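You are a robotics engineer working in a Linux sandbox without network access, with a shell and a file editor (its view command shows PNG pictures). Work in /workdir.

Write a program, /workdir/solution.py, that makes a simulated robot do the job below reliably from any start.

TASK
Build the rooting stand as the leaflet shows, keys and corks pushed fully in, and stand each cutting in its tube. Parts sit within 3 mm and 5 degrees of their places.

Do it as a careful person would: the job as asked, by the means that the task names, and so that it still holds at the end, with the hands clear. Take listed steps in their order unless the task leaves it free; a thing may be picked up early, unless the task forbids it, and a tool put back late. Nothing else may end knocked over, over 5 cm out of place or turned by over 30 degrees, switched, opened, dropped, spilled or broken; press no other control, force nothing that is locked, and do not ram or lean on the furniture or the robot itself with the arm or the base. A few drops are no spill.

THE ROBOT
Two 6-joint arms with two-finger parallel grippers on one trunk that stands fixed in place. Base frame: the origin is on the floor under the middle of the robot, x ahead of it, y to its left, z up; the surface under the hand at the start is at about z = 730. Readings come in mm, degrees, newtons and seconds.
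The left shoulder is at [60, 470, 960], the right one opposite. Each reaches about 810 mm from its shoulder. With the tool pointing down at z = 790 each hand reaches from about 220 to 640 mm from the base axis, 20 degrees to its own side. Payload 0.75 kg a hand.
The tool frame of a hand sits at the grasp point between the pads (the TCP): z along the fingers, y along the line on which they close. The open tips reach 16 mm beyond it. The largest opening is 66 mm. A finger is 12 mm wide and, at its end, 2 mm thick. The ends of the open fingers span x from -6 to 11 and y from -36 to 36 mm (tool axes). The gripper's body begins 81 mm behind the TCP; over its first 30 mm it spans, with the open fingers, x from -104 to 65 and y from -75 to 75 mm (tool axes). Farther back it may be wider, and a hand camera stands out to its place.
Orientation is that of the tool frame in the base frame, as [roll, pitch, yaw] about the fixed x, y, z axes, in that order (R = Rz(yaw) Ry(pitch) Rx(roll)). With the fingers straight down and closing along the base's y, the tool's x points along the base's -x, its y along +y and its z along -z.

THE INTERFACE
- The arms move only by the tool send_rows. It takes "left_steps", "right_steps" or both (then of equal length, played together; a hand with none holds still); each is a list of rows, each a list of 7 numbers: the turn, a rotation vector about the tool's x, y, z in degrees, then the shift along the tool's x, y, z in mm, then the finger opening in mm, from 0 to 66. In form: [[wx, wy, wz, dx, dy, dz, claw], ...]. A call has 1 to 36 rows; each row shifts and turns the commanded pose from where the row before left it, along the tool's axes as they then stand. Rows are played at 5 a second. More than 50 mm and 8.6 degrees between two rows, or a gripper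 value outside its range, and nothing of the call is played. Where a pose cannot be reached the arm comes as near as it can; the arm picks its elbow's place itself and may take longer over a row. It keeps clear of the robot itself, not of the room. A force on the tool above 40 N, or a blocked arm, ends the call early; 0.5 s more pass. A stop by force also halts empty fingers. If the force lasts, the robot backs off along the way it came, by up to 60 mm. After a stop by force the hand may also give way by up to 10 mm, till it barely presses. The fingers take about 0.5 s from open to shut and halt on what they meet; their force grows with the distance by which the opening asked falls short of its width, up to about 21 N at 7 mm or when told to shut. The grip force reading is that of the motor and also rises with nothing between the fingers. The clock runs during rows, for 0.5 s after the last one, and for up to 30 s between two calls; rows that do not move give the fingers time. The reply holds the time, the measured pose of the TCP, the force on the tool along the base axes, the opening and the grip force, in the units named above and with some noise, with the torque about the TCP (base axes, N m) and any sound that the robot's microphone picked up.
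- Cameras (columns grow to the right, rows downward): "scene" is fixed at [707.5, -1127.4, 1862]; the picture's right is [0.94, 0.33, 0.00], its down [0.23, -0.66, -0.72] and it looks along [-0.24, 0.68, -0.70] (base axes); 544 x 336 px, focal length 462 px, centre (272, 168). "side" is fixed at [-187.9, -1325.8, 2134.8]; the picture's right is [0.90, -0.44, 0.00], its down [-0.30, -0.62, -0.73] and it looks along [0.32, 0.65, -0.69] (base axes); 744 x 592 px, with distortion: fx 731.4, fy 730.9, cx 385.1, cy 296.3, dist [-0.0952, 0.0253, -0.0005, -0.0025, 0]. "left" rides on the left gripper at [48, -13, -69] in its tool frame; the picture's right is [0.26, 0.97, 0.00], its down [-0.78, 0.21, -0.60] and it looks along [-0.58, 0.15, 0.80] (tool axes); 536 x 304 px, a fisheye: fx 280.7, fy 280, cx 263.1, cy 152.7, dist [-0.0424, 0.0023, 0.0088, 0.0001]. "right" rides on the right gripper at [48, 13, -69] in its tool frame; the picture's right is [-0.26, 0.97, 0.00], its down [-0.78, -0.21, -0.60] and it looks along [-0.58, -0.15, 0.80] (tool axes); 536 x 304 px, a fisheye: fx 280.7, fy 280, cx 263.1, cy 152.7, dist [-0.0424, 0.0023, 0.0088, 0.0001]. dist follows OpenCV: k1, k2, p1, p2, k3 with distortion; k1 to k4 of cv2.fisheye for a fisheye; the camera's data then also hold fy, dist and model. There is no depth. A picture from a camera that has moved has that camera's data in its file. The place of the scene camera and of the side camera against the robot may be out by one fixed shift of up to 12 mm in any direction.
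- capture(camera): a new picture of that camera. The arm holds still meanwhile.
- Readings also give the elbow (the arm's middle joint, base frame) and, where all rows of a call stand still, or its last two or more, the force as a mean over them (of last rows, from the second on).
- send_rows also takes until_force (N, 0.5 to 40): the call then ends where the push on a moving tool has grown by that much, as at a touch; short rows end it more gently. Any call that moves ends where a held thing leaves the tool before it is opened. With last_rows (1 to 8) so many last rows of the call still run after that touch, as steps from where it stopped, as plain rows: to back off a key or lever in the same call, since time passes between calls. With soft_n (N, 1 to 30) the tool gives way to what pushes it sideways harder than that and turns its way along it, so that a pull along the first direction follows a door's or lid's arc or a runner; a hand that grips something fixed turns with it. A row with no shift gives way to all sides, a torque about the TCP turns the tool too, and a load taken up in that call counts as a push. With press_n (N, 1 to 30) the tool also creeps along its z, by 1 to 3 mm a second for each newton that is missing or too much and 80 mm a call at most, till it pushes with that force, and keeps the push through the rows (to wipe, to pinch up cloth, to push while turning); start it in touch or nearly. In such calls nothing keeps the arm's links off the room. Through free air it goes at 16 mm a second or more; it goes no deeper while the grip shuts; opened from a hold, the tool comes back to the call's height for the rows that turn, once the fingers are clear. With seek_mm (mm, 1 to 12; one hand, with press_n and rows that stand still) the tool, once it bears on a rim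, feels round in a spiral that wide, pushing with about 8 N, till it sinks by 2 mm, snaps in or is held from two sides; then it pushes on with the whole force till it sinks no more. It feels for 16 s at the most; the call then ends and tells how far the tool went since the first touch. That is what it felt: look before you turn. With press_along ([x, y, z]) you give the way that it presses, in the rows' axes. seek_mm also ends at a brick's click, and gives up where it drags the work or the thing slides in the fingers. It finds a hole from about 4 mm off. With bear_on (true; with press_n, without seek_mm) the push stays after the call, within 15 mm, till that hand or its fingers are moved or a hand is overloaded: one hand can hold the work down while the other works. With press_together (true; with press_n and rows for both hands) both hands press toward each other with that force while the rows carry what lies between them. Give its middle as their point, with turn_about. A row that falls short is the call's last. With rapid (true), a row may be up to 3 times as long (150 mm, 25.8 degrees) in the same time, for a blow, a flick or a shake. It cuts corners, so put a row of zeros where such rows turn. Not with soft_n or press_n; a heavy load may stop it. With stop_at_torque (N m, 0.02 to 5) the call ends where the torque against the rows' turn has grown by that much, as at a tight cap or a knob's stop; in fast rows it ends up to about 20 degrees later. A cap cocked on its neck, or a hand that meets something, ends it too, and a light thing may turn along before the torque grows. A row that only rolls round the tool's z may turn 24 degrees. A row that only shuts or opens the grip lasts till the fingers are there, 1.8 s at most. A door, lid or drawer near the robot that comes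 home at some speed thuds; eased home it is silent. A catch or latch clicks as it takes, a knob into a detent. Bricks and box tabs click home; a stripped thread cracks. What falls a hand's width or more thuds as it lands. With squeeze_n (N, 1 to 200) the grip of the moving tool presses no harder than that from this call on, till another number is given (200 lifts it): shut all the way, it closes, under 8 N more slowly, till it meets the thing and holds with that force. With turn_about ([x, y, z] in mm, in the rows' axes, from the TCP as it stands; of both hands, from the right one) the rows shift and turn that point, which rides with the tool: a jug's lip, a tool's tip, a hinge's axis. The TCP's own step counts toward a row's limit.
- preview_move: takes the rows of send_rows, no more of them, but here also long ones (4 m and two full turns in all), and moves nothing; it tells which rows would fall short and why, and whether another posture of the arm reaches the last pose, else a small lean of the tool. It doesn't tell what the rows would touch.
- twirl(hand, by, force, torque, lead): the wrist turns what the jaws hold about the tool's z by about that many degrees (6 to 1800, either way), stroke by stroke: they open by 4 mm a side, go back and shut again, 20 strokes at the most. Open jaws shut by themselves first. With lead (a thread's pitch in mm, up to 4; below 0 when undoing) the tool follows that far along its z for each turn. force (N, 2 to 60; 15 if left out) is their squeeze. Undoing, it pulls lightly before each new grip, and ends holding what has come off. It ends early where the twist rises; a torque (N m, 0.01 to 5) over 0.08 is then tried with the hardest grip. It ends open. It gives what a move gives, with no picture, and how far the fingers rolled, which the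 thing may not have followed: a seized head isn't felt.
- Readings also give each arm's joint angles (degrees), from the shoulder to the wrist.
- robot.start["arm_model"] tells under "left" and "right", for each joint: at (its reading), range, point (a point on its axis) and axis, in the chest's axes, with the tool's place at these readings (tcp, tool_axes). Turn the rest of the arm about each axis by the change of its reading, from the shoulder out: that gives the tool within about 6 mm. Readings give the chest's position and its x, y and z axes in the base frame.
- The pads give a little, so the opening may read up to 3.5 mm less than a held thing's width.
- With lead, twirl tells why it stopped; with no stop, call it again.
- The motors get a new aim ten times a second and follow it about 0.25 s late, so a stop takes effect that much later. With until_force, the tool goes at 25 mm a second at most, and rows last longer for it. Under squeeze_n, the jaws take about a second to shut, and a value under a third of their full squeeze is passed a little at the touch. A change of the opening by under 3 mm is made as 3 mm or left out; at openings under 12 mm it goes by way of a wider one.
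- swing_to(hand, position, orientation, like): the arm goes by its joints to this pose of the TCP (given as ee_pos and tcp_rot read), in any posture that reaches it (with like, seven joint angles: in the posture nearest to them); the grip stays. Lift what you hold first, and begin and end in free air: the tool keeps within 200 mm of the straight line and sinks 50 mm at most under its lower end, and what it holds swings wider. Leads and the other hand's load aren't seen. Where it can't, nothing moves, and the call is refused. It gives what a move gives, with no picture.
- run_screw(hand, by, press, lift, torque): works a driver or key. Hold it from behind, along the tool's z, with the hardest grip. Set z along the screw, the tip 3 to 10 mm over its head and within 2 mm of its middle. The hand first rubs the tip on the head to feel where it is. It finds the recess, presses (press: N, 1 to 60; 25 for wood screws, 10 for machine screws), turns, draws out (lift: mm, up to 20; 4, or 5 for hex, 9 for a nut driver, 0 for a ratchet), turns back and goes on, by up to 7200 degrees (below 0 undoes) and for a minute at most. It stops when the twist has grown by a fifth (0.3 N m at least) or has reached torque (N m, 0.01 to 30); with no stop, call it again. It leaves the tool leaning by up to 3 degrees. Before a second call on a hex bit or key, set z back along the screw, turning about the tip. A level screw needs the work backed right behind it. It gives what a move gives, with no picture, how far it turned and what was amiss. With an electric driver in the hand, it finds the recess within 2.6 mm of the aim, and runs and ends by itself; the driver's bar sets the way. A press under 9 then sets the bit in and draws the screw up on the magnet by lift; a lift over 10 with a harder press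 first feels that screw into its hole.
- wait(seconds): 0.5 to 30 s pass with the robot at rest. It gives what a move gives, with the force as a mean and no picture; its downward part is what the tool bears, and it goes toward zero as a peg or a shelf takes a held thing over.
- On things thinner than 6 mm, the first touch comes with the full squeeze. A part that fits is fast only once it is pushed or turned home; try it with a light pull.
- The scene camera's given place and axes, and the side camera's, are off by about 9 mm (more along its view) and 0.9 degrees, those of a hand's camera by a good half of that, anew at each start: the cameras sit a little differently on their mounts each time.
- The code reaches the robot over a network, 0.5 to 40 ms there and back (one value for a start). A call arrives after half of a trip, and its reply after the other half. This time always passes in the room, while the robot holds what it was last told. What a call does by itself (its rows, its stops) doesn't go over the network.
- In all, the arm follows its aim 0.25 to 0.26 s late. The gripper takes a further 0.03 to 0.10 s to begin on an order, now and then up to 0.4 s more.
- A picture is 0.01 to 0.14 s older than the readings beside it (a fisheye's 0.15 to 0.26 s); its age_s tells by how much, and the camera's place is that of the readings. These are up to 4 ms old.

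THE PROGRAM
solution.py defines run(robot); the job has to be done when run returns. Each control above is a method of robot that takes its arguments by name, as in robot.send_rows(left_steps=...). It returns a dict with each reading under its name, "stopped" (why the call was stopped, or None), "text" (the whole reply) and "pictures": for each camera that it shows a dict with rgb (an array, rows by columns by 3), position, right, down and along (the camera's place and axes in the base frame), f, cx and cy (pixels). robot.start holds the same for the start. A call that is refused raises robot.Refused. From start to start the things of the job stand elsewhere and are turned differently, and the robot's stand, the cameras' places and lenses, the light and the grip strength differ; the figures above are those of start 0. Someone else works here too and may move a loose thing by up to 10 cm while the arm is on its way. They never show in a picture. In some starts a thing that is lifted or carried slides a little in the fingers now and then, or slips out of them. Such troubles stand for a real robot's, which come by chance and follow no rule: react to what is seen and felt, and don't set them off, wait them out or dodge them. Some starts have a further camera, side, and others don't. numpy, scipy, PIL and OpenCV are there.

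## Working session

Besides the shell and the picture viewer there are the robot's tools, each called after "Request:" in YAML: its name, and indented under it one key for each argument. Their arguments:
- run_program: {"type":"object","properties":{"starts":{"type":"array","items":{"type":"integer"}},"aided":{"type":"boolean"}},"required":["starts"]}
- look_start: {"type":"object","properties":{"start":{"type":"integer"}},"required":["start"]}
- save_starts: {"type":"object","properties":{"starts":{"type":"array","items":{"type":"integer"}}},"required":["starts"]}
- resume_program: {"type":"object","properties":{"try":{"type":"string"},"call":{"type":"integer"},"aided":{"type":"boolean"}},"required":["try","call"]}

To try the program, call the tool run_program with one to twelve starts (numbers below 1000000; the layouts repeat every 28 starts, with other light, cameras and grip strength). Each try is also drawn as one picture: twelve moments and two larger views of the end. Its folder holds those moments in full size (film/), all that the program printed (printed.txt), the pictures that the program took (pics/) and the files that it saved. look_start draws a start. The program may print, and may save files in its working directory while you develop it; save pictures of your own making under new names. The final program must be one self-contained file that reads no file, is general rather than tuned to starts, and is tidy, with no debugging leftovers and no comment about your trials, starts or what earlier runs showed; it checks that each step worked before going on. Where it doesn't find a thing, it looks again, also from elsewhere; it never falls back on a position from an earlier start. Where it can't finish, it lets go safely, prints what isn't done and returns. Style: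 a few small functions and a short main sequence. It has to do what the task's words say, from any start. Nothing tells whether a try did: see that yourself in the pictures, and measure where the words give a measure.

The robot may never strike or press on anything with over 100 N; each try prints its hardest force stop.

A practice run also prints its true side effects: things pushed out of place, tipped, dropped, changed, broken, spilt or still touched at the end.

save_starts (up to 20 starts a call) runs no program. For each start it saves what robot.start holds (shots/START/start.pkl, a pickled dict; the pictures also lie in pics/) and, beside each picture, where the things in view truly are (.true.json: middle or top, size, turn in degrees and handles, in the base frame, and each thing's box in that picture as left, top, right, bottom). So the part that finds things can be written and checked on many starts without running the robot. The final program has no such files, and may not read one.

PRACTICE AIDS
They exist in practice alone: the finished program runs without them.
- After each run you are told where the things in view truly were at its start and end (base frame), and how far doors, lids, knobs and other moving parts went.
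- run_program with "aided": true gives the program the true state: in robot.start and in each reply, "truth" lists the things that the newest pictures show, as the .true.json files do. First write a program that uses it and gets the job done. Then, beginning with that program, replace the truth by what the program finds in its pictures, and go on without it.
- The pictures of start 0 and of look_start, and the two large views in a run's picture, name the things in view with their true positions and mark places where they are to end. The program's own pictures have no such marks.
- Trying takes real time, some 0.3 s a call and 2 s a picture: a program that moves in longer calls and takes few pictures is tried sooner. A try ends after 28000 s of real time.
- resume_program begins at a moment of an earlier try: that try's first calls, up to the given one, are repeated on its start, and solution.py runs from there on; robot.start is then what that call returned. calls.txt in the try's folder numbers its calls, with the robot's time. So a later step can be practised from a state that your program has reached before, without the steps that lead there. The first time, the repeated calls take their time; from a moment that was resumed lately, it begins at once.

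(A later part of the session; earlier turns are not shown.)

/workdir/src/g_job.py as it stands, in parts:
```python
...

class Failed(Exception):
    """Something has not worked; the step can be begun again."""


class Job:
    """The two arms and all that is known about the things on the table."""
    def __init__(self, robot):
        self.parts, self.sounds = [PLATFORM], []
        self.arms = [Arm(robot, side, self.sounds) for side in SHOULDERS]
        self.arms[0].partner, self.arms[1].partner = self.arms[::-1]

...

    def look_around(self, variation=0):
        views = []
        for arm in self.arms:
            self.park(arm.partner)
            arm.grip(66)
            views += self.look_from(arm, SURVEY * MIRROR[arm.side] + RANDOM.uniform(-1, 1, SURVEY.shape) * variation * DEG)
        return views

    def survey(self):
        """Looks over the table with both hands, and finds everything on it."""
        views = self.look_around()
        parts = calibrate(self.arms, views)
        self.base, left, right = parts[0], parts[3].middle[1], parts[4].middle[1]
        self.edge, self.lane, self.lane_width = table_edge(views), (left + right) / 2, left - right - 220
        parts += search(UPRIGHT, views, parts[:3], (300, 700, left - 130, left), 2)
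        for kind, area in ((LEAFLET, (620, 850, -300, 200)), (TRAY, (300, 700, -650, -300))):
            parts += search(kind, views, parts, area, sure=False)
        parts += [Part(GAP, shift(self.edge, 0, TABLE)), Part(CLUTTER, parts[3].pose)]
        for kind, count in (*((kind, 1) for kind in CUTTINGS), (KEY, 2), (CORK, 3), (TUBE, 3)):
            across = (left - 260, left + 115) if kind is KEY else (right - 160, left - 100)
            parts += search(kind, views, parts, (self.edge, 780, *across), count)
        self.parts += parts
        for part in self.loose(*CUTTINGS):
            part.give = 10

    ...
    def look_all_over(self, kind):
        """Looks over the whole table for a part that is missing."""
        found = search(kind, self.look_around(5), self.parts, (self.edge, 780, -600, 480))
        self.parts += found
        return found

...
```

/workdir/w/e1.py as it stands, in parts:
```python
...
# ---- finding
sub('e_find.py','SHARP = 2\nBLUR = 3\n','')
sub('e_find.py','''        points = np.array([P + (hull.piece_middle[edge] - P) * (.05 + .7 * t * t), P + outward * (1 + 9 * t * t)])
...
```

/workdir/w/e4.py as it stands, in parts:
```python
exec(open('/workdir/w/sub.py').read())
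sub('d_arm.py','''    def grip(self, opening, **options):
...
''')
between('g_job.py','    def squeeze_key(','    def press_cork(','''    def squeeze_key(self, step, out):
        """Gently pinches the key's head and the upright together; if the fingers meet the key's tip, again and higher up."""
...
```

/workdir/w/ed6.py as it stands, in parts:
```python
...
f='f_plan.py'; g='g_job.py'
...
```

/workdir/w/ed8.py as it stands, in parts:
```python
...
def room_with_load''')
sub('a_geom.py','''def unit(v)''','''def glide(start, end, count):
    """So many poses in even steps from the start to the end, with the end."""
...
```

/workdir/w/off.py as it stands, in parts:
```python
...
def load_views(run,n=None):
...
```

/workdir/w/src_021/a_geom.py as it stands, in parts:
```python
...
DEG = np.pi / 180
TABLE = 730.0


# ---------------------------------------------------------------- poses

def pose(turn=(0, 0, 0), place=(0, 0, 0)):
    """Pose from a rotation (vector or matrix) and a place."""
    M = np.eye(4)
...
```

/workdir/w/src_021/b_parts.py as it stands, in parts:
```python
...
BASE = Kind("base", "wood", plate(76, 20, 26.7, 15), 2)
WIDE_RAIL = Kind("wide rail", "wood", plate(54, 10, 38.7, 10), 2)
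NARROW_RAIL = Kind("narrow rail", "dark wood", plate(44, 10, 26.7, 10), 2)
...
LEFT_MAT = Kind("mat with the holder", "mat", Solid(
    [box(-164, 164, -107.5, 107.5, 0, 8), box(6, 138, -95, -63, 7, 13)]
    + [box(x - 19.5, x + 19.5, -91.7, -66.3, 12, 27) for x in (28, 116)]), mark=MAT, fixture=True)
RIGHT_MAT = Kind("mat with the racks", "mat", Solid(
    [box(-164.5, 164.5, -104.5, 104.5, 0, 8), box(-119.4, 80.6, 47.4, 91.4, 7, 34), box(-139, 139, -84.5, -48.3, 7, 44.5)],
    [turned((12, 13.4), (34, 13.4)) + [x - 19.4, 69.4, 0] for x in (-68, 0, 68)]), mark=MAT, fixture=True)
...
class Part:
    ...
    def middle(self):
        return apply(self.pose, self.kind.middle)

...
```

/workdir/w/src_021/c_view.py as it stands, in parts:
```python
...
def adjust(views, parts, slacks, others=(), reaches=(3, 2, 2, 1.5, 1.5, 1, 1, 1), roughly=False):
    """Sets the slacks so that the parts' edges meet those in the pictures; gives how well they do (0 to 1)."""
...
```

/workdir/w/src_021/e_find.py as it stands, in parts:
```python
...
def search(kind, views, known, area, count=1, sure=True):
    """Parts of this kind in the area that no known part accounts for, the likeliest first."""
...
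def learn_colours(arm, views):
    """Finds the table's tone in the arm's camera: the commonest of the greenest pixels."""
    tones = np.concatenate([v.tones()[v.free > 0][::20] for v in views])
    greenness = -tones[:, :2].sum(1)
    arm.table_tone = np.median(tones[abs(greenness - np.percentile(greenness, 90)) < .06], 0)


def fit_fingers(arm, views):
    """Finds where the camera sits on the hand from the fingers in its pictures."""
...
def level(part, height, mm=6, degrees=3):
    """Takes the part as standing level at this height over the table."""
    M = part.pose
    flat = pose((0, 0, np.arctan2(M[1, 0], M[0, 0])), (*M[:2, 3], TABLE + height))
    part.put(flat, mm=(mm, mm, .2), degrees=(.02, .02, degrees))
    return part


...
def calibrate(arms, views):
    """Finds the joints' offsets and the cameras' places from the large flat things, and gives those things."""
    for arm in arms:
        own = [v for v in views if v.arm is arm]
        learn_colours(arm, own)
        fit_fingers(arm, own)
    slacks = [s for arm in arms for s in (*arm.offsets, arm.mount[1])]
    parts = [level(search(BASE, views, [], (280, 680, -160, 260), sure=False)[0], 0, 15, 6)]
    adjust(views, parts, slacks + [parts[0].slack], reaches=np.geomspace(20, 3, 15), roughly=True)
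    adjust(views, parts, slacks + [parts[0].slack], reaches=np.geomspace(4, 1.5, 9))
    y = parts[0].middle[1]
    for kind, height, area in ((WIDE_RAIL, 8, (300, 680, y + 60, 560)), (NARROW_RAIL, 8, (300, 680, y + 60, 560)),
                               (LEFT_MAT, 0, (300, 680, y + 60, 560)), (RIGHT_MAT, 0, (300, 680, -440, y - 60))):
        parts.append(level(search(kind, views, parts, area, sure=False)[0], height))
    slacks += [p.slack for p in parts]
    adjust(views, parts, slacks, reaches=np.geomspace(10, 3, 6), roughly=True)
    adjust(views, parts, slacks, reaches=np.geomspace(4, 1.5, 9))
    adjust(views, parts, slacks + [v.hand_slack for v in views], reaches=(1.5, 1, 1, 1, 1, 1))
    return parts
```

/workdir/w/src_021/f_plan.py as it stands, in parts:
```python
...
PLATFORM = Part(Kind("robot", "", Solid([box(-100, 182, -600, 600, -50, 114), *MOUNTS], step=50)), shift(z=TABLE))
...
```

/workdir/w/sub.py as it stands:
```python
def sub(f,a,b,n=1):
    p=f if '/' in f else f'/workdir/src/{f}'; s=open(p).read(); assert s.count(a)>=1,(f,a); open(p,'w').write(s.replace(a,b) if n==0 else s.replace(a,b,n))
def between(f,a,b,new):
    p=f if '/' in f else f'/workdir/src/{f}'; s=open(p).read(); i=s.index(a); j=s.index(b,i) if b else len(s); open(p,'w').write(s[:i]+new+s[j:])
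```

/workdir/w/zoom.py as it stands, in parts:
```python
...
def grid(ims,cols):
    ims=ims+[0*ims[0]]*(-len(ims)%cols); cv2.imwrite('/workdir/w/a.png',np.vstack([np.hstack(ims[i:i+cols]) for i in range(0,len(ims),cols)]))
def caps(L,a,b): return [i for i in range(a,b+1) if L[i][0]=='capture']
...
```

```bash
cd /workdir; cat > w/e5.py <<'EOF'
exec(open('/workdir/w/sub.py').read())
sub('g_job.py','''class Failed(Exception):
    """Something has not worked; the step can be begun again."""


''','')
sub('a_geom.py','''TABLE = 730.0

''','''TABLE = 730.0


class Failed(Exception):
    """Something has not worked; the step can be begun again."""

''')
between('e_find.py','    for arm in arms:\n        own =',None,'''    def likeliest(kind, known, area):
        found = search(kind, views, known, area, sure=False)
        if not found:
            raise Failed(f"the {kind.name} isn't to be seen")
        return found[0]

    for arm in arms:
        own = [v for v in views if v.arm is arm]
        learn_colours(arm, own)
        fit_fingers(arm, own)
    slacks = [s for arm in arms for s in (*arm.offsets, arm.mount[1])]
    parts = [level(likeliest(BASE, [], (280, 680, -160, 260)), 0, 15, 6)]
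    adjust(views, parts, slacks + [parts[0].slack], reaches=np.geomspace(20, 3, 15), roughly=True)
    adjust(views, parts, slacks + [parts[0].slack], reaches=np.geomspace(4, 1.5, 9))
    y = parts[0].middle[1]
    for kind, height, area in ((WIDE_RAIL, 8, (300, 680, y + 60, 560)), (NARROW_RAIL, 8, (300, 680, y + 60, 560)),
                               (LEFT_MAT, 0, (300, 680, y + 60, 560)), (RIGHT_MAT, 0, (300, 680, -440, y - 60))):
        parts.append(level(likeliest(kind, parts, area), height))
    slacks += [p.slack for p in parts]
    adjust(views, parts, slacks, reaches=np.geomspace(10, 3, 6), roughly=True)
    adjust(views, parts, slacks, reaches=np.geomspace(4, 1.5, 9))
    adjust(views, parts, slacks + [v.hand_slack for v in views], reaches=(1.5, 1, 1, 1, 1, 1))
    if min(adjust(views, [part], [part.slack], parts, (1,)) for part in parts) < LEAST:
        raise Failed("the pictures of the table don't fit together")
    return parts
''')
sub('g_job.py','''    def look_around(self, variation=0):
        views = []
''','''    def look_around(self):
        """Pictures of the whole table from both hands, each time from a little elsewhere."""
        views = []
''')
sub('g_job.py','''* variation * DEG)
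''','''* self.variation)
        self.variation = 5 * DEG
''')
sub('g_job.py','self.look_around(5)','self.look_around()')
sub('g_job.py','self.parts, self.sounds = [PLATFORM], []','self.parts, self.sounds, self.variation = [PLATFORM], [], 0')
EOF
python3 w/e5.py; cat > w/s4.py <<'EOF'
exec(open('/workdir/w/off.py').read()); LEAST=0
for run in sys.argv[1:]:
    arms,views,truth=load_views(run,24); parts=calibrate(list(arms.values()),views)
    print(run,[round(adjust(views,[p],[p.slack],parts,(1,)),2) for p in parts],flush=True)
EOF
time bash w/par.sh w/s4.py 021_start86 021_start88 021_start90 021_start93 021_start94 021_start96 021_start97 021_start100 021_start101 021_start103 021_start107 021_start109
```

```text
021_start86 [(.8), (.77), (.74), (.71), (.79)]
021_start88 [(.79), (.78), (.75), (.72), (.78)]
021_start90 [(.8), (.72), (.72), (.68), (.78)]
021_start93 [(.81), (.8), (.76), (.73), (.8)]
021_start94 [(.81), (.8), (.77), (.73), (.82)]
021_start96 [(.81), (.77), (.76), (.7), (.8)]
021_start97 [(.8), (.74), (.72), (.71), (.78)]
021_start100 [(.81), (.79), (.76), (.73), (.8)]
021_start101 [(.8), (.76), (.74), (.69), (.79)]
021_start103 [(.8), (.78), (.77), (.71), (.81)]
021_start107 [(.81), (.79), (.76), (.73), (.8)]
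021_start109 [(.81), (.76), (.75), (.72), (.8)]
real	1m32.476s
user	2m58.845s
sys	0m1.211s
```

```bash
cd /workdir; sed -i 's/ < LEAST:/ < .55:/' src/e_find.py; python3 w/build.py; python3 -c "import solution"; cp -r src w/src_022; cp solution.py w/solution_022.py; grep -c . solution.py
```

```text
1439
```

Request:
run_program:
  starts: [112,113,115,119,120,126,127,130,133,134,137,139]

```text
start 112: the program ran to its end; ended at 1703 s after 957 calls; force stops 0; side effects: none; picture: runs/022_start112/film.png
truly, at the start (base frame, mm): stand base middle [501.0, 36.0, 740.0], turned -92.0 degrees; stand upright middle [468.0, 202.0, 794.0], turned -90.0 degrees; tenon key middle [368.0, 151.0, 745.0], turned -69.0 degrees; stand upright middle [556.0, 202.0, 794.0], turned -90.0 degrees; tenon key middle [258.0, 293.0, 745.0], turned -166.0 degrees; wide rail middle [470.0, 354.0, 743.0], turned 0.0 degrees; narrow rail middle [470.0, 274.0, 743.0], turned 0.0 degrees; rooting tube middle [285.0, -250.0, 788.0], turned 84.0 degrees; green cutting middle [442.0, -270.0, 830.0], turned -30.0 degrees; rooting tube middle [573.0, -190.0, 788.0], turned -12.0 degrees; purple cutting middle [543.0, -268.0, 832.0], turned -30.0 degrees; rooting tube middle [525.0, -198.0, 788.0], turned 112.0 degrees; red cutting middle [342.0, -270.0, 829.0], turned -30.0 degrees; cork collar middle [282.0, -116.0, 748.0], turned 127.0 degrees; cork collar middle [371.0, -191.0, 748.0], turned 47.0 degrees; cork collar middle [621.0, -293.0, 742.0], turned -28.0 degrees
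truly, at the end (base frame, mm): stand base middle [343.0, 23.0, 740.0], turned -149.0 degrees; stand upright middle [425.0, 72.0, 787.0], turned -149.0 degrees; tenon key middle [260.0, -26.0, 827.0], turned 32.0 degrees; stand upright middle [262.0, -25.0, 787.0], turned -149.0 degrees; tenon key middle [426.0, 72.0, 827.0], turned -150.0 degrees; wide rail middle [344.0, 24.0, 777.0], turned 30.0 degrees; narrow rail middle [343.0, 24.0, 811.0], turned -150.0 degrees; rooting tube middle [343.0, 24.0, 786.0], turned 135.0 degrees; green cutting middle [387.0, 51.0, 827.0], turned -121.0 degrees; rooting tube middle [298.0, -3.0, 786.0], turned -172.0 degrees; purple cutting middle [344.0, 23.0, 829.0], turned -96.0 degrees; rooting tube middle [389.0, 50.0, 786.0], turned -132.0 degrees; red cutting middle [301.0, -3.0, 826.0], turned 89.0 degrees; cork collar middle [389.0, 50.0, 837.0], turned 18.0 degrees; cork collar middle [343.0, 24.0, 837.0], turned -165.0 degrees; cork collar middle [298.0, -3.0, 837.0], turned 86.0 degrees
The stand is built, and each cutting stands in its tube.

start 113: the program ran to its end; ended at 1608 s after 946 calls; force stops 0; side effects: none; picture: runs/022_start113/film.png
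truly, at the start (base frame, mm): stand base middle [453.0, -23.0, 740.0], turned 179.0 degrees; stand upright middle [465.0, 149.0, 794.0], turned -91.0 degrees; tenon key middle [339.0, 171.0, 749.0], turned 166.0 degrees; stand upright middle [553.0, 148.0, 794.0], turned -91.0 degrees; tenon key middle [338.0, 118.0, 749.0], turned -66.0 degrees; wide rail middle [412.0, 302.0, 743.0], turned -5.0 degrees; narrow rail middle [468.0, 221.0, 743.0], turned -1.0 degrees; rooting tube middle [388.0, -246.0, 788.0], turned -32.0 degrees; green cutting middle [437.0, -319.0, 830.0], turned -30.0 degrees; rooting tube middle [278.0, -387.0, 778.0], turned -125.0 degrees; purple cutting middle [538.0, -315.0, 832.0], turned -30.0 degrees; rooting tube middle [599.0, -236.0, 788.0], turned -54.0 degrees; red cutting middle [338.0, -317.0, 829.0], turned -30.0 degrees; cork collar middle [318.0, -236.0, 748.0], turned 113.0 degrees; cork collar middle [578.0, -171.0, 748.0], turned 60.0 degrees; cork collar middle [365.0, -134.0, 740.0], turned -167.0 degrees
truly, at the end (base frame, mm): stand base middle [350.0, 19.0, 740.0], turned -150.0 degrees; stand upright middle [432.0, 67.0, 787.0], turned 30.0 degrees; tenon key middle [433.0, 67.0, 827.0], turned -150.0 degrees; stand upright middle [268.0, -29.0, 787.0], turned -150.0 degrees; tenon key middle [266.0, -30.0, 827.0], turned 30.0 degrees; wide rail middle [350.0, 19.0, 777.0], turned 30.0 degrees; narrow rail middle [350.0, 19.0, 811.0], turned 30.0 degrees; rooting tube middle [395.0, 45.0, 786.0], turned 90.0 degrees; green cutting middle [393.0, 46.0, 827.0], turned -131.0 degrees; rooting tube middle [305.0, -7.0, 786.0], turned 148.0 degrees; purple cutting middle [350.0, 19.0, 828.0], turned -106.0 degrees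; rooting tube middle [350.0, 19.0, 786.0], turned 34.0 degrees; red cutting middle [304.0, -7.0, 826.0], turned -79.0 degrees; cork collar middle [395.0, 45.0, 837.0], turned -33.0 degrees; cork collar middle [305.0, -7.0, 837.0], turned 17.0 degrees; cork collar middle [350.0, 19.0, 837.0], turned 160.0 degrees
The stand is built, and each cutting stands in its tube.

start 115: the program ran to its end; ended at 2300 s after 1269 calls; force stops 0; side effects: none; picture: runs/022_start115/film.png
truly, at the start (base frame, mm): stand base middle [483.0, 41.0, 740.0], turned 132.0 degrees; stand upright middle [468.0, 202.0, 794.0], turned -90.0 degrees; tenon key middle [257.0, 191.0, 745.0], turned -143.0 degrees; stand upright middle [556.0, 202.0, 794.0], turned -90.0 degrees; tenon key middle [337.0, 174.0, 749.0], turned -136.0 degrees; wide rail middle [470.0, 354.0, 743.0], turned 0.0 degrees; narrow rail middle [470.0, 274.0, 743.0], turned 0.0 degrees; rooting tube middle [272.0, -160.0, 780.0], turned 103.0 degrees; green cutting middle [449.0, -264.0, 830.0], turned -30.0 degrees; rooting tube middle [601.0, -126.0, 788.0], turned 99.0 degrees; purple cutting middle [550.0, -261.0, 832.0], turned -30.0 degrees; rooting tube middle [321.0, -165.0, 788.0], turned 59.0 degrees; red cutting middle [350.0, -261.0, 829.0], turned -30.0 degrees; cork collar middle [264.0, -85.0, 740.0], turned -47.0 degrees; cork collar middle [629.0, -250.0, 742.0], turned -29.0 degrees; cork collar middle [432.0, -187.0, 748.0], turned 24.0 degrees
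truly, at the end (base frame, mm): stand base middle [345.0, 14.0, 740.0], turned -151.0 degrees; stand upright middle [428.0, 61.0, 787.0], turned -151.0 degrees; tenon key middle [429.0, 61.0, 827.0], turned -151.0 degrees; stand upright middle [262.0, -33.0, 787.0], turned -151.0 degrees; tenon key middle [261.0, -33.0, 827.0], turned 29.0 degrees; wide rail middle [345.0, 14.0, 778.0], turned 29.0 degrees; narrow rail middle [345.0, 14.0, 811.0], turned -151.0 degrees; rooting tube middle [345.0, 14.0, 786.0], turned -98.0 degrees; green cutting middle [388.0, 39.0, 827.0], turned -105.0 degrees; rooting tube middle [300.0, -12.0, 786.0], turned 119.0 degrees; purple cutting middle [346.0, 13.0, 828.0], turned -38.0 degrees; rooting tube middle [390.0, 39.0, 786.0], turned -76.0 degrees; red cutting middle [299.0, -12.0, 826.0], turned -97.0 degrees; cork collar middle [390.0, 39.0, 837.0], turned 94.0 degrees; cork collar middle [300.0, -12.0, 837.0], turned -155.0 degrees; cork collar middle [345.0, 14.0, 837.0], turned -143.0 degrees
Trouble: the cork has been moved, or something is in the fingers' way.
Trouble: the cork has been moved, or something is in the fingers' way.
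Trouble: the cork won't go in.
The stand is built, and each cutting stands in its tube.

start 119: the program ran to its end; ended at 1823 s after 999 calls; force stops 0; side effects: none; picture: runs/022_start119/film.png
truly, at the start (base frame, mm): stand base middle [459.0, 38.0, 740.0], turned -148.0 degrees; stand upright middle [461.0, 190.0, 794.0], turned -93.0 degrees; tenon key middle [371.0, 191.0, 749.0], turned -93.0 degrees; stand upright middle [549.0, 186.0, 794.0], turned -93.0 degrees; tenon key middle [314.0, 287.0, 749.0], turned -72.0 degrees; wide rail middle [470.0, 341.0, 743.0], turned -3.0 degrees; narrow rail middle [467.0, 261.0, 743.0], turned -3.0 degrees; rooting tube middle [306.0, -201.0, 788.0], turned 128.0 degrees; green cutting middle [437.0, -269.0, 830.0], turned -30.0 degrees; rooting tube middle [391.0, -182.0, 788.0], turned 79.0 degrees; purple cutting middle [538.0, -265.0, 832.0], turned -30.0 degrees; rooting tube middle [603.0, -198.0, 788.0], turned -123.0 degrees; red cutting middle [337.0, -267.0, 829.0], turned -30.0 degrees; cork collar middle [616.0, -134.0, 743.0], turned -61.0 degrees; cork collar middle [295.0, -112.0, 748.0], turned -64.0 degrees; cork collar middle [257.0, -256.0, 742.0], turned -97.0 degrees
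truly, at the end (base frame, mm): stand base middle [347.0, 21.0, 740.0], turned -150.0 degrees; stand upright middle [429.0, 69.0, 787.0], turned 30.0 degrees; tenon key middle [430.0, 70.0, 827.0], turned -150.0 degrees; stand upright middle [265.0, -26.0, 787.0], turned -150.0 degrees; tenon key middle [263.0, -26.0, 827.0], turned 30.0 degrees; wide rail middle [347.0, 22.0, 777.0], turned 30.0 degrees; narrow rail middle [346.0, 22.0, 811.0], turned 30.0 degrees; rooting tube middle [347.0, 21.0, 786.0], turned -134.0 degrees; green cutting middle [390.0, 48.0, 827.0], turned -132.0 degrees; rooting tube middle [392.0, 48.0, 786.0], turned -165.0 degrees; purple cutting middle [348.0, 21.0, 828.0], turned -101.0 degrees; rooting tube middle [302.0, -4.0, 786.0], turned -75.0 degrees; red cutting middle [301.0, -4.0, 826.0], turned -118.0 degrees; cork collar middle [302.0, -4.0, 837.0], turned 75.0 degrees; cork collar middle [392.0, 48.0, 837.0], turned -143.0 degrees; cork collar middle [347.0, 21.0, 837.0], turned 171.0 degrees
The stand is built, and each cutting stands in its tube.

start 120: the program ran to its end; ended at 1692 s after 869 calls; force stops 0; side effects: none; picture: runs/022_start120/film.png
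truly, at the start (base frame, mm): stand base middle [506.0, 22.0, 740.0], turned 169.0 degrees; stand upright middle [518.0, 152.0, 794.0], turned -90.0 degrees; tenon key middle [297.0, 114.0, 737.0], turned -93.0 degrees; stand upright middle [606.0, 152.0, 794.0], turned -90.0 degrees; tenon key middle [451.0, 136.0, 749.0], turned -43.0 degrees; wide rail middle [520.0, 304.0, 743.0], turned 0.0 degrees; narrow rail middle [520.0, 224.0, 743.0], turned 0.0 degrees; rooting tube middle [572.0, -218.0, 788.0], turned -162.0 degrees; green cutting middle [487.0, -319.0, 830.0], turned -30.0 degrees; rooting tube middle [575.0, -261.0, 788.0], turned 8.0 degrees; purple cutting middle [588.0, -315.0, 832.0], turned -30.0 degrees; rooting tube middle [700.0, -217.0, 767.0], turned 159.0 degrees; red cutting middle [387.0, -317.0, 829.0], turned -30.0 degrees; cork collar middle [310.0, -352.0, 740.0], turned 119.0 degrees; cork collar middle [344.0, -137.0, 742.0], turned -24.0 degrees; cork collar middle [469.0, -228.0, 748.0], turned -81.0 degrees
truly, at the end (base frame, mm): stand base middle [381.0, 17.0, 740.0], turned -150.0 degrees; stand upright middle [463.0, 65.0, 787.0], turned 30.0 degrees; tenon key middle [483.0, 72.0, 827.0], turned -163.0 degrees; stand upright middle [298.0, -30.0, 787.0], turned -150.0 degrees; tenon key middle [297.0, -31.0, 827.0], turned 30.0 degrees; wide rail middle [381.0, 17.0, 777.0], turned -150.0 degrees; narrow rail middle [380.0, 17.0, 811.0], turned 30.0 degrees; rooting tube middle [572.0, -218.0, 788.0], turned -162.0 degrees; green cutting middle [487.0, -319.0, 830.0], turned -30.0 degrees; rooting tube middle [575.0, -261.0, 788.0], turned 8.0 degrees; purple cutting middle [588.0, -315.0, 832.0], turned -30.0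 degrees; rooting tube middle [700.0, -217.0, 767.0], turned 159.0 degrees; red cutting middle [387.0, -317.0, 829.0], turned -30.0 degrees; cork collar middle [310.0, -352.0, 740.0], turned 119.0 degrees; cork collar middle [344.0, -137.0, 742.0], turned -24.0 degrees; cork collar middle [469.0, -228.0, 748.0], turned -81.0 degrees
Trouble: the key won't go in.
Trouble: the key isn't in its place.
Trouble: the key isn't in its place.
Trouble: the key isn't in its place.
Trouble: the key isn't to be seen.
Trouble: no key is to be found.
Not done: key, tube, tube, tube, cork, cork, cork, green cutting, purple cutting, red cutting, the last check of the keys.

start 126: the program ran to its end; ended at 1839 s after 1073 calls; force stops 0; side effects: none; picture: runs/022_start126/film.png
truly, at the start (base frame, mm): stand base middle [539.0, -11.0, 740.0], turned 39.0 degrees; stand upright middle [564.0, 143.0, 794.0], turned -91.0 degrees; tenon key middle [361.0, 127.0, 746.0], turned 149.0 degrees; stand upright middle [652.0, 142.0, 794.0], turned -91.0 degrees; tenon key middle [408.0, 274.0, 749.0], turned -50.0 degrees; wide rail middle [569.0, 295.0, 743.0], turned -1.0 degrees; narrow rail middle [568.0, 215.0, 743.0], turned -1.0 degrees; rooting tube middle [723.0, -239.0, 780.0], turned -123.0 degrees; green cutting middle [542.0, -317.0, 830.0], turned -28.0 degrees; rooting tube middle [360.0, -177.0, 780.0], turned 119.0 degrees; purple cutting middle [643.0, -309.0, 832.0], turned -28.0 degrees; rooting tube middle [516.0, -99.0, 757.0], turned 103.0 degrees; red cutting middle [442.0, -319.0, 829.0], turned -28.0 degrees; cork collar middle [461.0, -243.0, 748.0], turned -159.0 degrees; cork collar middle [507.0, -251.0, 748.0], turned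 -88.0 degrees; cork collar middle [383.0, -336.0, 748.0], turned -159.0 degrees
truly, at the end (base frame, mm): stand base middle [442.0, 11.0, 740.0], turned 29.0 degrees; stand upright middle [525.0, 57.0, 787.0], turned -151.0 degrees; tenon key middle [526.0, 58.0, 827.0], turned -151.0 degrees; stand upright middle [359.0, -35.0, 787.0], turned -151.0 degrees; tenon key middle [358.0, -36.0, 827.0], turned 30.0 degrees; wide rail middle [442.0, 11.0, 777.0], turned 29.0 degrees; narrow rail middle [442.0, 12.0, 811.0], turned 29.0 degrees; rooting tube middle [396.0, -14.0, 786.0], turned 142.0 degrees; green cutting middle [486.0, 37.0, 827.0], turned -134.0 degrees; rooting tube middle [441.0, 11.0, 786.0], turned 13.0 degrees; purple cutting middle [441.0, 10.0, 828.0], turned -122.0 degrees; rooting tube middle [487.0, 37.0, 786.0], turned -9.0 degrees; red cutting middle [395.0, -13.0, 826.0], turned -126.0 degrees; cork collar middle [441.0, 11.0, 837.0], turned -16.0 degrees; cork collar middle [396.0, -14.0, 837.0], turned -5.0 degrees; cork collar middle [487.0, 37.0, 837.0], turned -69.0 degrees
Trouble: the base has been moved, or something is in the fingers' way.
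The stand is built, and each cutting stands in its tube.

start 127: the program ran to its end; ended at 1775 s after 884 calls; force stops 0; side effects: rooting key0 on the floor; rooting key1 on the floor; picture: runs/022_start127/film.png
truly, at the start (base frame, mm): stand base middle [519.0, 37.0, 740.0], turned 144.0 degrees; stand upright middle [456.0, 199.0, 794.0], turned -91.0 degrees; tenon key middle [389.0, 190.0, 749.0], turned -92.0 degrees; stand upright middle [543.0, 198.0, 794.0], turned -91.0 degrees; tenon key middle [312.0, 156.0, 737.0], turned -170.0 degrees; wide rail middle [459.0, 351.0, 743.0], turned -1.0 degrees; narrow rail middle [458.0, 271.0, 743.0], turned -1.0 degrees; rooting tube middle [483.0, -187.0, 788.0], turned 148.0 degrees; green cutting middle [437.0, -269.0, 830.0], turned -30.0 degrees; rooting tube middle [643.0, -186.0, 772.0], turned -117.0 degrees; purple cutting middle [538.0, -265.0, 832.0], turned -30.0 degrees; rooting tube middle [569.0, -108.0, 788.0], turned 67.0 degrees; red cutting middle [337.0, -267.0, 829.0], turned -30.0 degrees; cork collar middle [620.0, -295.0, 740.0], turned -42.0 degrees; cork collar middle [360.0, -175.0, 748.0], turned -33.0 degrees; cork collar middle [264.0, -270.0, 740.0], turned -150.0 degrees
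truly, at the end (base frame, mm): stand base middle [358.0, 26.0, 740.0], turned -150.0 degrees; stand upright middle [293.0, -19.0, 795.0], turned 30.0 degrees; tenon key middle [-452.0, -441.0, 7.0], turned 4.0 degrees; stand upright middle [395.0, 48.0, 756.0], turned 12.0 degrees; tenon key middle [115.0, -821.0, 7.0], turned 130.0 degrees; wide rail middle [378.0, 27.0, 785.0], turned 29.0 degrees; narrow rail middle [383.0, 27.0, 795.0], turned -151.0 degrees; rooting tube middle [483.0, -187.0, 788.0], turned 148.0 degrees; green cutting middle [437.0, -269.0, 830.0], turned -30.0 degrees; rooting tube middle [643.0, -186.0, 772.0], turned -117.0 degrees; purple cutting middle [538.0, -265.0, 832.0], turned -30.0 degrees; rooting tube middle [569.0, -108.0, 788.0], turned 67.0 degrees; red cutting middle [337.0, -267.0, 829.0], turned -30.0 degrees; cork collar middle [620.0, -295.0, 740.0], turned -42.0 degrees; cork collar middle [360.0, -175.0, 748.0], turned -33.0 degrees; cork collar middle [264.0, -270.0, 740.0], turned -150.0 degrees
Trouble: the wide rail won't go in.
Trouble: the key isn't in its place.
Trouble: the key isn't in its place.
Trouble: the key isn't in its place.
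Trouble: the key can't be reached.
Trouble: the key can't be reached.
Trouble: the key can't be reached.
Not done: key, key, tube, tube, tube, cork, cork, cork, green cutting, purple cutting, red cutting, the last check of the keys.

start 130: the program ran to its end; ended at 1884 s after 1047 calls; force stops 0; side effects: none; picture: runs/022_start130/film.png
truly, at the start (base frame, mm): stand base middle [444.0, 103.0, 740.0], turned -18.0 degrees; stand upright middle [518.0, 252.0, 794.0], turned -90.0 degrees; tenon key middle [332.0, 359.0, 749.0], turned 114.0 degrees; stand upright middle [606.0, 252.0, 794.0], turned -90.0 degrees; tenon key middle [313.0, 294.0, 746.0], turned -46.0 degrees; wide rail middle [520.0, 404.0, 743.0], turned 0.0 degrees; narrow rail middle [520.0, 324.0, 743.0], turned 0.0 degrees; rooting tube middle [418.0, -173.0, 788.0], turned -105.0 degrees; green cutting middle [487.0, -219.0, 830.0], turned -30.0 degrees; rooting tube middle [596.0, -90.0, 788.0], turned -54.0 degrees; purple cutting middle [588.0, -215.0, 832.0], turned -30.0 degrees; rooting tube middle [702.0, -145.0, 757.0], turned 74.0 degrees; red cutting middle [388.0, -217.0, 829.0], turned -30.0 degrees; cork collar middle [339.0, -108.0, 748.0], turned 77.0 degrees; cork collar middle [540.0, -146.0, 748.0], turned 3.0 degrees; cork collar middle [311.0, -209.0, 740.0], turned -66.0 degrees
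truly, at the end (base frame, mm): stand base middle [389.0, 56.0, 740.0], turned 30.0 degrees; stand upright middle [306.0, 8.0, 787.0], turned 30.0 degrees; tenon key middle [305.0, 7.0, 827.0], turned 32.0 degrees; stand upright middle [471.0, 103.0, 787.0], turned 30.0 degrees; tenon key middle [472.0, 104.0, 827.0], turned -150.0 degrees; wide rail middle [389.0, 56.0, 777.0], turned 30.0 degrees; narrow rail middle [388.0, 56.0, 811.0], turned 30.0 degrees; rooting tube middle [434.0, 82.0, 786.0], turned 45.0 degrees; green cutting middle [433.0, 82.0, 827.0], turned -117.0 degrees; rooting tube middle [389.0, 55.0, 786.0], turned 15.0 degrees; purple cutting middle [390.0, 55.0, 829.0], turned -78.0 degrees; rooting tube middle [344.0, 29.0, 786.0], turned 168.0 degrees; red cutting middle [345.0, 29.0, 826.0], turned 100.0 degrees; cork collar middle [434.0, 82.0, 837.0], turned -45.0 degrees; cork collar middle [344.0, 29.0, 837.0], turned -158.0 degrees; cork collar middle [389.0, 55.0, 837.0], turned 70.0 degrees
Trouble: no upright is to be found.
Trouble: the cork has been moved, or something is in the fingers' way.
The stand is built, and each cutting stands in its tube.

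start 133: the program ran to its end; ended at 1814 s after 998 calls; force stops 0; side effects: none; picture: runs/022_start133/film.png
truly, at the start (base frame, mm): stand base middle [492.0, 43.0, 740.0], turned 15.0 degrees; stand upright middle [468.0, 202.0, 794.0], turned -90.0 degrees; tenon key middle [373.0, 195.0, 749.0], turned -47.0 degrees; stand upright middle [556.0, 202.0, 794.0], turned -90.0 degrees; tenon key middle [288.0, 169.0, 749.0], turned -119.0 degrees; wide rail middle [470.0, 354.0, 743.0], turned 0.0 degrees; narrow rail middle [470.0, 274.0, 743.0], turned 0.0 degrees; rooting tube middle [274.0, -84.0, 780.0], turned -13.0 degrees; green cutting middle [437.0, -269.0, 830.0], turned -30.0 degrees; rooting tube middle [573.0, -117.0, 788.0], turned -3.0 degrees; purple cutting middle [538.0, -265.0, 832.0], turned -30.0 degrees; rooting tube middle [306.0, -129.0, 788.0], turned -105.0 degrees; red cutting middle [342.0, -270.0, 829.0], turned -30.0 degrees; cork collar middle [373.0, -218.0, 748.0], turned 175.0 degrees; cork collar middle [547.0, -184.0, 748.0], turned 11.0 degrees; cork collar middle [622.0, -188.0, 740.0], turned 38.0 degrees
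truly, at the end (base frame, mm): stand base middle [343.0, 20.0, 740.0], turned 30.0 degrees; stand upright middle [425.0, 69.0, 787.0], turned 30.0 degrees; tenon key middle [260.0, -28.0, 827.0], turned 30.0 degrees; stand upright middle [261.0, -27.0, 787.0], turned -150.0 degrees; tenon key middle [426.0, 70.0, 827.0], turned -150.0 degrees; wide rail middle [343.0, 21.0, 777.0], turned 30.0 degrees; narrow rail middle [343.0, 21.0, 811.0], turned -150.0 degrees; rooting tube middle [389.0, 46.0, 786.0], turned -23.0 degrees; green cutting middle [387.0, 45.0, 827.0], turned -62.0 degrees; rooting tube middle [299.0, -6.0, 786.0], turned -5.0 degrees; purple cutting middle [344.0, 20.0, 829.0], turned -111.0 degrees; rooting tube middle [343.0, 21.0, 786.0], turned -45.0 degrees; red cutting middle [299.0, -7.0, 826.0], turned 102.0 degrees; cork collar middle [343.0, 21.0, 837.0], turned -47.0 degrees; cork collar middle [389.0, 46.0, 837.0], turned 128.0 degrees; cork collar middle [299.0, -6.0, 837.0], turned 33.0 degrees
The stand is built, and each cutting stands in its tube.

start 134: the program ran to its end; ended at 2181 s after 1189 calls; force stops 0; side effects: none; picture: runs/022_start134/film.png
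truly, at the start (base frame, mm): stand base middle [541.0, 137.0, 740.0], turned 96.0 degrees; stand upright middle [468.0, 302.0, 794.0], turned -90.0 degrees; tenon key middle [328.0, 298.0, 749.0], turned 169.0 degrees; stand upright middle [556.0, 302.0, 794.0], turned -90.0 degrees; tenon key middle [256.0, 387.0, 737.0], turned -101.0 degrees; wide rail middle [470.0, 454.0, 743.0], turned 0.0 degrees; narrow rail middle [470.0, 374.0, 743.0], turned 0.0 degrees; rooting tube middle [567.0, -94.0, 788.0], turned 97.0 degrees; green cutting middle [437.0, -169.0, 830.0], turned -30.0 degrees; rooting tube middle [277.0, -176.0, 788.0], turned -148.0 degrees; purple cutting middle [538.0, -165.0, 832.0], turned -30.0 degrees; rooting tube middle [279.0, 18.0, 780.0], turned -87.0 degrees; red cutting middle [337.0, -167.0, 829.0], turned -30.0 degrees; cork collar middle [355.0, -95.0, 748.0], turned -168.0 degrees; cork collar middle [366.0, 18.0, 740.0], turned -95.0 degrees; cork collar middle [515.0, -76.0, 748.0], turned 148.0 degrees
truly, at the end (base frame, mm): stand base middle [344.0, 107.0, 740.0], turned 31.0 degrees; stand upright middle [425.0, 155.0, 787.0], turned -149.0 degrees; tenon key middle [262.0, 59.0, 827.0], turned 31.0 degrees; stand upright middle [262.0, 59.0, 787.0], turned -149.0 degrees; tenon key middle [427.0, 156.0, 827.0], turned -149.0 degrees; wide rail middle [344.0, 107.0, 778.0], turned 30.0 degrees; narrow rail middle [344.0, 107.0, 811.0], turned 30.0 degrees; rooting tube middle [300.0, 81.0, 786.0], turned -105.0 degrees; green cutting middle [388.0, 132.0, 827.0], turned -60.0 degrees; rooting tube middle [344.0, 107.0, 786.0], turned -126.0 degrees; purple cutting middle [344.0, 108.0, 829.0], turned -87.0 degrees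; rooting tube middle [389.0, 133.0, 786.0], turned -70.0 degrees; red cutting middle [301.0, 81.0, 826.0], turned 92.0 degrees; cork collar middle [344.0, 107.0, 837.0], turned -25.0 degrees; cork collar middle [389.0, 133.0, 837.0], turned -47.0 degrees; cork collar middle [300.0, 81.0, 837.0], turned 170.0 degrees
The stand is built, and each cutting stands in its tube.

start 137: the program ran to its end; ended at 1818 s after 989 calls; force stops 0; side effects: none; picture: runs/022_start137/film.png
truly, at the start (base frame, mm): stand base middle [477.0, 24.0, 740.0], turned -22.0 degrees; stand upright middle [455.0, 187.0, 794.0], turned -87.0 degrees; tenon key middle [365.0, 179.0, 749.0], turned -87.0 degrees; stand upright middle [543.0, 192.0, 794.0], turned -87.0 degrees; tenon key middle [261.0, 240.0, 749.0], turned 92.0 degrees; wide rail middle [449.0, 339.0, 743.0], turned 3.0 degrees; narrow rail middle [453.0, 259.0, 743.0], turned 3.0 degrees; rooting tube middle [378.0, -165.0, 788.0], turned 105.0 degrees; green cutting middle [443.0, -255.0, 830.0], turned -29.0 degrees; rooting tube middle [587.0, -188.0, 788.0], turned 44.0 degrees; purple cutting middle [544.0, -249.0, 832.0], turned -29.0 degrees; rooting tube middle [660.0, -101.0, 765.0], turned 77.0 degrees; red cutting middle [343.0, -254.0, 829.0], turned -29.0 degrees; cork collar middle [294.0, -207.0, 748.0], turned 52.0 degrees; cork collar middle [304.0, -133.0, 748.0], turned 135.0 degrees; cork collar middle [267.0, -266.0, 742.0], turned -116.0 degrees
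truly, at the end (base frame, mm): stand base middle [341.0, 20.0, 740.0], turned 30.0 degrees; stand upright middle [423.0, 68.0, 787.0], turned 30.0 degrees; tenon key middle [258.0, -27.0, 827.0], turned 30.0 degrees; stand upright middle [259.0, -27.0, 787.0], turned -150.0 degrees; tenon key middle [424.0, 69.0, 827.0], turned -150.0 degrees; wide rail middle [341.0, 20.0, 777.0], turned -150.0 degrees; narrow rail middle [341.0, 21.0, 811.0], turned -150.0 degrees; rooting tube middle [386.0, 46.0, 786.0], turned -17.0 degrees; green cutting middle [384.0, 44.0, 827.0], turned -77.0 degrees; rooting tube middle [341.0, 20.0, 786.0], turned 162.0 degrees; purple cutting middle [342.0, 20.0, 829.0], turned -96.0 degrees; rooting tube middle [297.0, -5.0, 786.0], turned -135.0 degrees; red cutting middle [298.0, -5.0, 826.0], turned 99.0 degrees; cork collar middle [341.0, 20.0, 837.0], turned 108.0 degrees; cork collar middle [386.0, 46.0, 837.0], turned 15.0 degrees; cork collar middle [297.0, -5.0, 837.0], turned -170.0 degrees
Trouble: the purple cutting has been moved, or something is in the fingers' way.
The stand is built, and each cutting stands in its tube.

start 139: the program ran to its end; ended at 2074 s after 1139 calls; force stops 0; side effects: none; picture: runs/022_start139/film.png
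truly, at the start (base frame, mm): stand base middle [401.0, 125.0, 740.0], turned 6.0 degrees; stand upright middle [468.0, 252.0, 794.0], turned -90.0 degrees; tenon key middle [378.0, 250.0, 749.0], turned -90.0 degrees; stand upright middle [556.0, 252.0, 794.0], turned -90.0 degrees; tenon key middle [260.0, 220.0, 741.0], turned 143.0 degrees; wide rail middle [470.0, 404.0, 743.0], turned 0.0 degrees; narrow rail middle [470.0, 324.0, 743.0], turned 0.0 degrees; rooting tube middle [652.0, -58.0, 758.0], turned 77.0 degrees; green cutting middle [437.0, -219.0, 830.0], turned -30.0 degrees; rooting tube middle [547.0, -114.0, 788.0], turned -56.0 degrees; purple cutting middle [538.0, -215.0, 832.0], turned -30.0 degrees; rooting tube middle [488.0, -82.0, 793.0], turned -90.0 degrees; red cutting middle [338.0, -217.0, 829.0], turned -30.0 degrees; cork collar middle [298.0, -33.0, 742.0], turned -5.0 degrees; cork collar middle [413.0, -132.0, 748.0], turned 176.0 degrees; cork collar middle [480.0, -152.0, 748.0], turned -90.0 degrees
truly, at the end (base frame, mm): stand base middle [349.0, 55.0, 740.0], turned 29.0 degrees; stand upright middle [266.0, 9.0, 787.0], turned -151.0 degrees; tenon key middle [265.0, 9.0, 827.0], turned 29.0 degrees; stand upright middle [432.0, 101.0, 787.0], turned -151.0 degrees; tenon key middle [433.0, 101.0, 827.0], turned -151.0 degrees; wide rail middle [349.0, 55.0, 777.0], turned 29.0 degrees; narrow rail middle [349.0, 55.0, 811.0], turned -151.0 degrees; rooting tube middle [304.0, 31.0, 786.0], turned 74.0 degrees; green cutting middle [393.0, 80.0, 827.0], turned -116.0 degrees; rooting tube middle [349.0, 55.0, 786.0], turned -16.0 degrees; purple cutting middle [349.0, 56.0, 829.0], turned -97.0 degrees; rooting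 tube middle [395.0, 80.0, 786.0], turned -38.0 degrees; red cutting middle [304.0, 30.0, 826.0], turned 93.0 degrees; cork collar middle [395.0, 80.0, 837.0], turned 118.0 degrees; cork collar middle [304.0, 31.0, 837.0], turned -76.0 degrees; cork collar middle [349.0, 55.0, 837.0], turned 6.0 degrees
Trouble: the base has been moved, or something is in the fingers' way.
Trouble: the tube has been moved, or something is in the fingers' way.
The stand is built, and each cutting stands in its tube.
```

```bash
cd /workdir; ls runs/022_start127 | head; ls runs/022_start127/pics | wc -l; ls runs/022_start127/pics | sed -n '100,106p'; sed -n '195,200p' runs/022_start127/calls.txt | cut -c1-250; cat runs/022_start127/pics/$(ls runs/022_start127/pics | grep json | sed -n 60p) | head -c 900
```

```text
calls.txt
film
film.png
pics
printed.txt
solution.py
638
146_left.png
148_left.json
148_left.png
152_left.json
152_left.png
154_left.json
154_left.png
195 379.1 s send_rows
196 380.0 s send_rows
197 380.9 s send_rows
198 381.9 s send_rows
199 382.8 s send_rows
200 385.7 s send_rows
{"position": [237.0, -54.4, 910.0], "right": [-0.6971, 0.717, 0.0088], "down": [0.5945, 0.5711, 0.566], "along": [0.4007, 0.3998, -0.8243], "f": 280.7, "cx": 263.1, "cy": 152.7, "fy": 280.0, "dist": [-0.0424, 0.0023, 0.0088, 0.0001], "model": "fisheye", "age_s": 0.261}
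```

View /workdir/runs/022_start127/film.png

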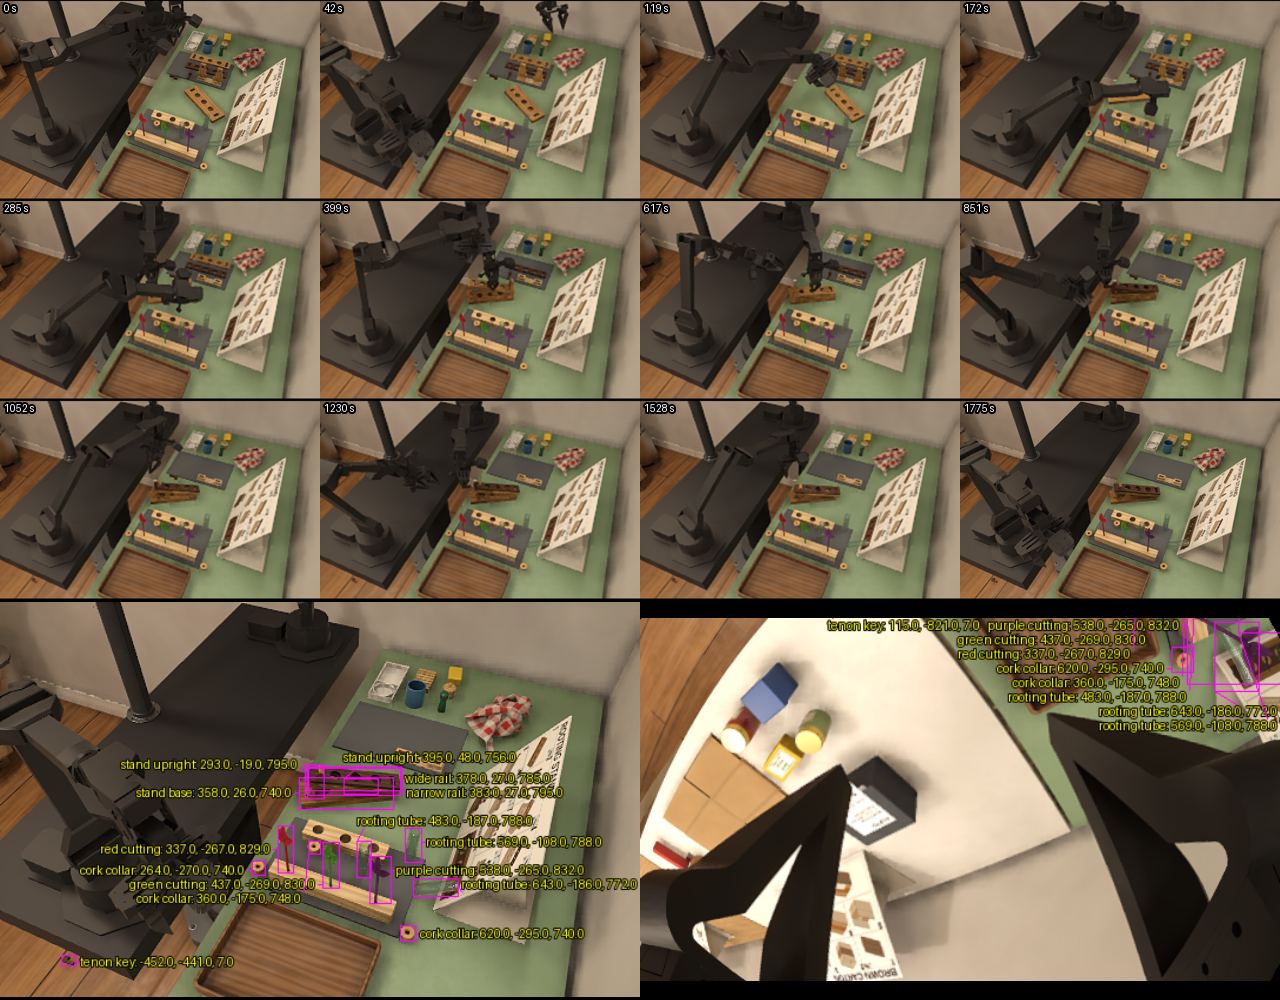

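```bash
cd /workdir; cat > w/pm.py <<'EOF'
import sys,glob,cv2,numpy as np
# pm.py run from to cols scale [side]: montage of the program's raw pictures
run,a,b,cols,sc=sys.argv[1],int(sys.argv[2]),int(sys.argv[3]),int(sys.argv[4]),float(sys.argv[5])
fs=[f for f in sorted(glob.glob(f'/workdir/runs/{run}/pics/*.png'),key=lambda f:int(f.split('/')[-1].split('_')[0])) if a<=int(f.split('/')[-1].split('_')[0])<=b and (len(sys.argv)<7 or sys.argv[6] in f)]
ims=[cv2.putText(cv2.resize((255*(cv2.imread(f)/255)**.7).astype(np.uint8),None,fx=sc,fy=sc,interpolation=cv2.INTER_AREA),f.split('/')[-1][:-4],(4,14),0,.45,(0,255,255)) for f in fs]
ims+=[0*ims[0]]*(-len(ims)%cols)
cv2.imwrite('/workdir/w/a.png',np.vstack([np.hstack(ims[i:i+cols]) for i in range(0,len(ims),cols)])); print(len(fs))
EOF
python3 w/pm.py 022_start127 160 300 5 .62 right
```

```text
13
```

View /workdir/w/a.png

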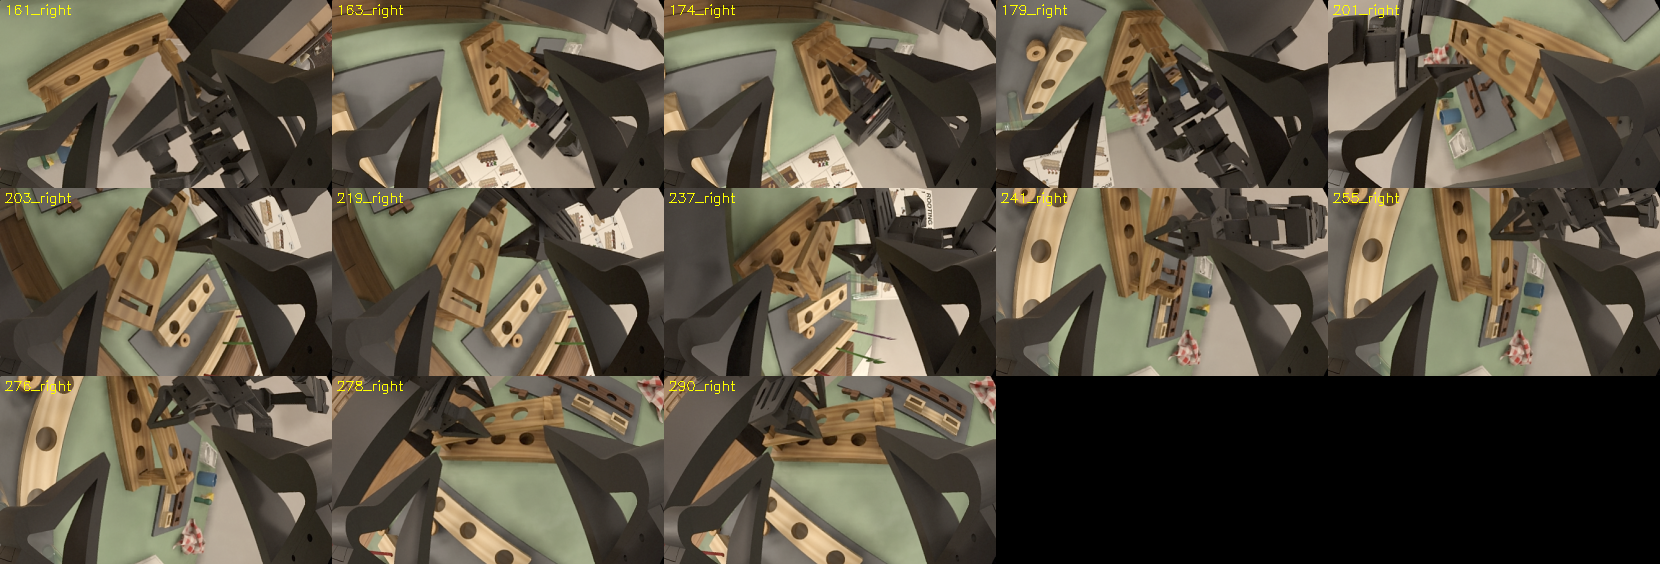

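```bash
cd /workdir; python3 w/pm.py 022_start127 200 345 4 .85; awk '$1>=198 && $1<=345 {printf "%s:%s%s ", $1, substr($4,1,2), ($5?"*":"")}' runs/022_start127/calls.txt | head -c 1500; sed -n 219,222p runs/022_start127/calls.txt
```

```text
27
198:se 199:se 200:se 201:se 202:se 203:se 204:ca 205:se 206:se 207:ca 208:ca 209:se 210:se 211:se 212:se 213:se 214:se 215:se 216:se 217:se 218:se 219:se 220:ca 221:ca 222:se 223:se 224:se 225:se 226:se 227:se 228:se 229:se 230:se 231:se 232:se 233:se 234:se 235:se 236:se 237:se 238:se 239:se 240:ca 241:se 242:ca 243:ca 244:se 245:se 246:se 247:se 248:se 249:se 250:se 251:se 252:se 253:se 254:ca 255:ca 256:se 257:se 258:se 259:se 260:se 261:se 262:se 263:se 264:se 265:se 266:se 267:se 268:se 269:se 270:se 271:ca 272:se 273:ca 274:ca 275:se 276:se 277:se 278:se 279:se 280:ca 281:se 282:se 283:ca 284:ca 285:se 286:se 287:se 288:se 289:se 290:se 291:ca 292:ca 293:se 294:se 295:se 296:se 297:se 298:ca 299:se 300:ca 301:se 302:ca 303:se 304:ca 305:se 306:se 307:ca 308:se 309:se 310:se 311:se 312:se 313:ca 314:se 315:ca 316:ca 317:se 318:se 319:se 320:se 321:se 322:se 323:se 324:se 325:se 326:se 327:se 328:se 329:se 330:se 331:se 332:se 333:se 334:se 335:se 336:se 337:ca 338:ca 339:se 340:se 341:se 342:ca 343:ca 344:se 345:se 219 421.3 s send_rows
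220 421.4 s capture
221 421.5 s capture
222 423.4 s send_rows
```

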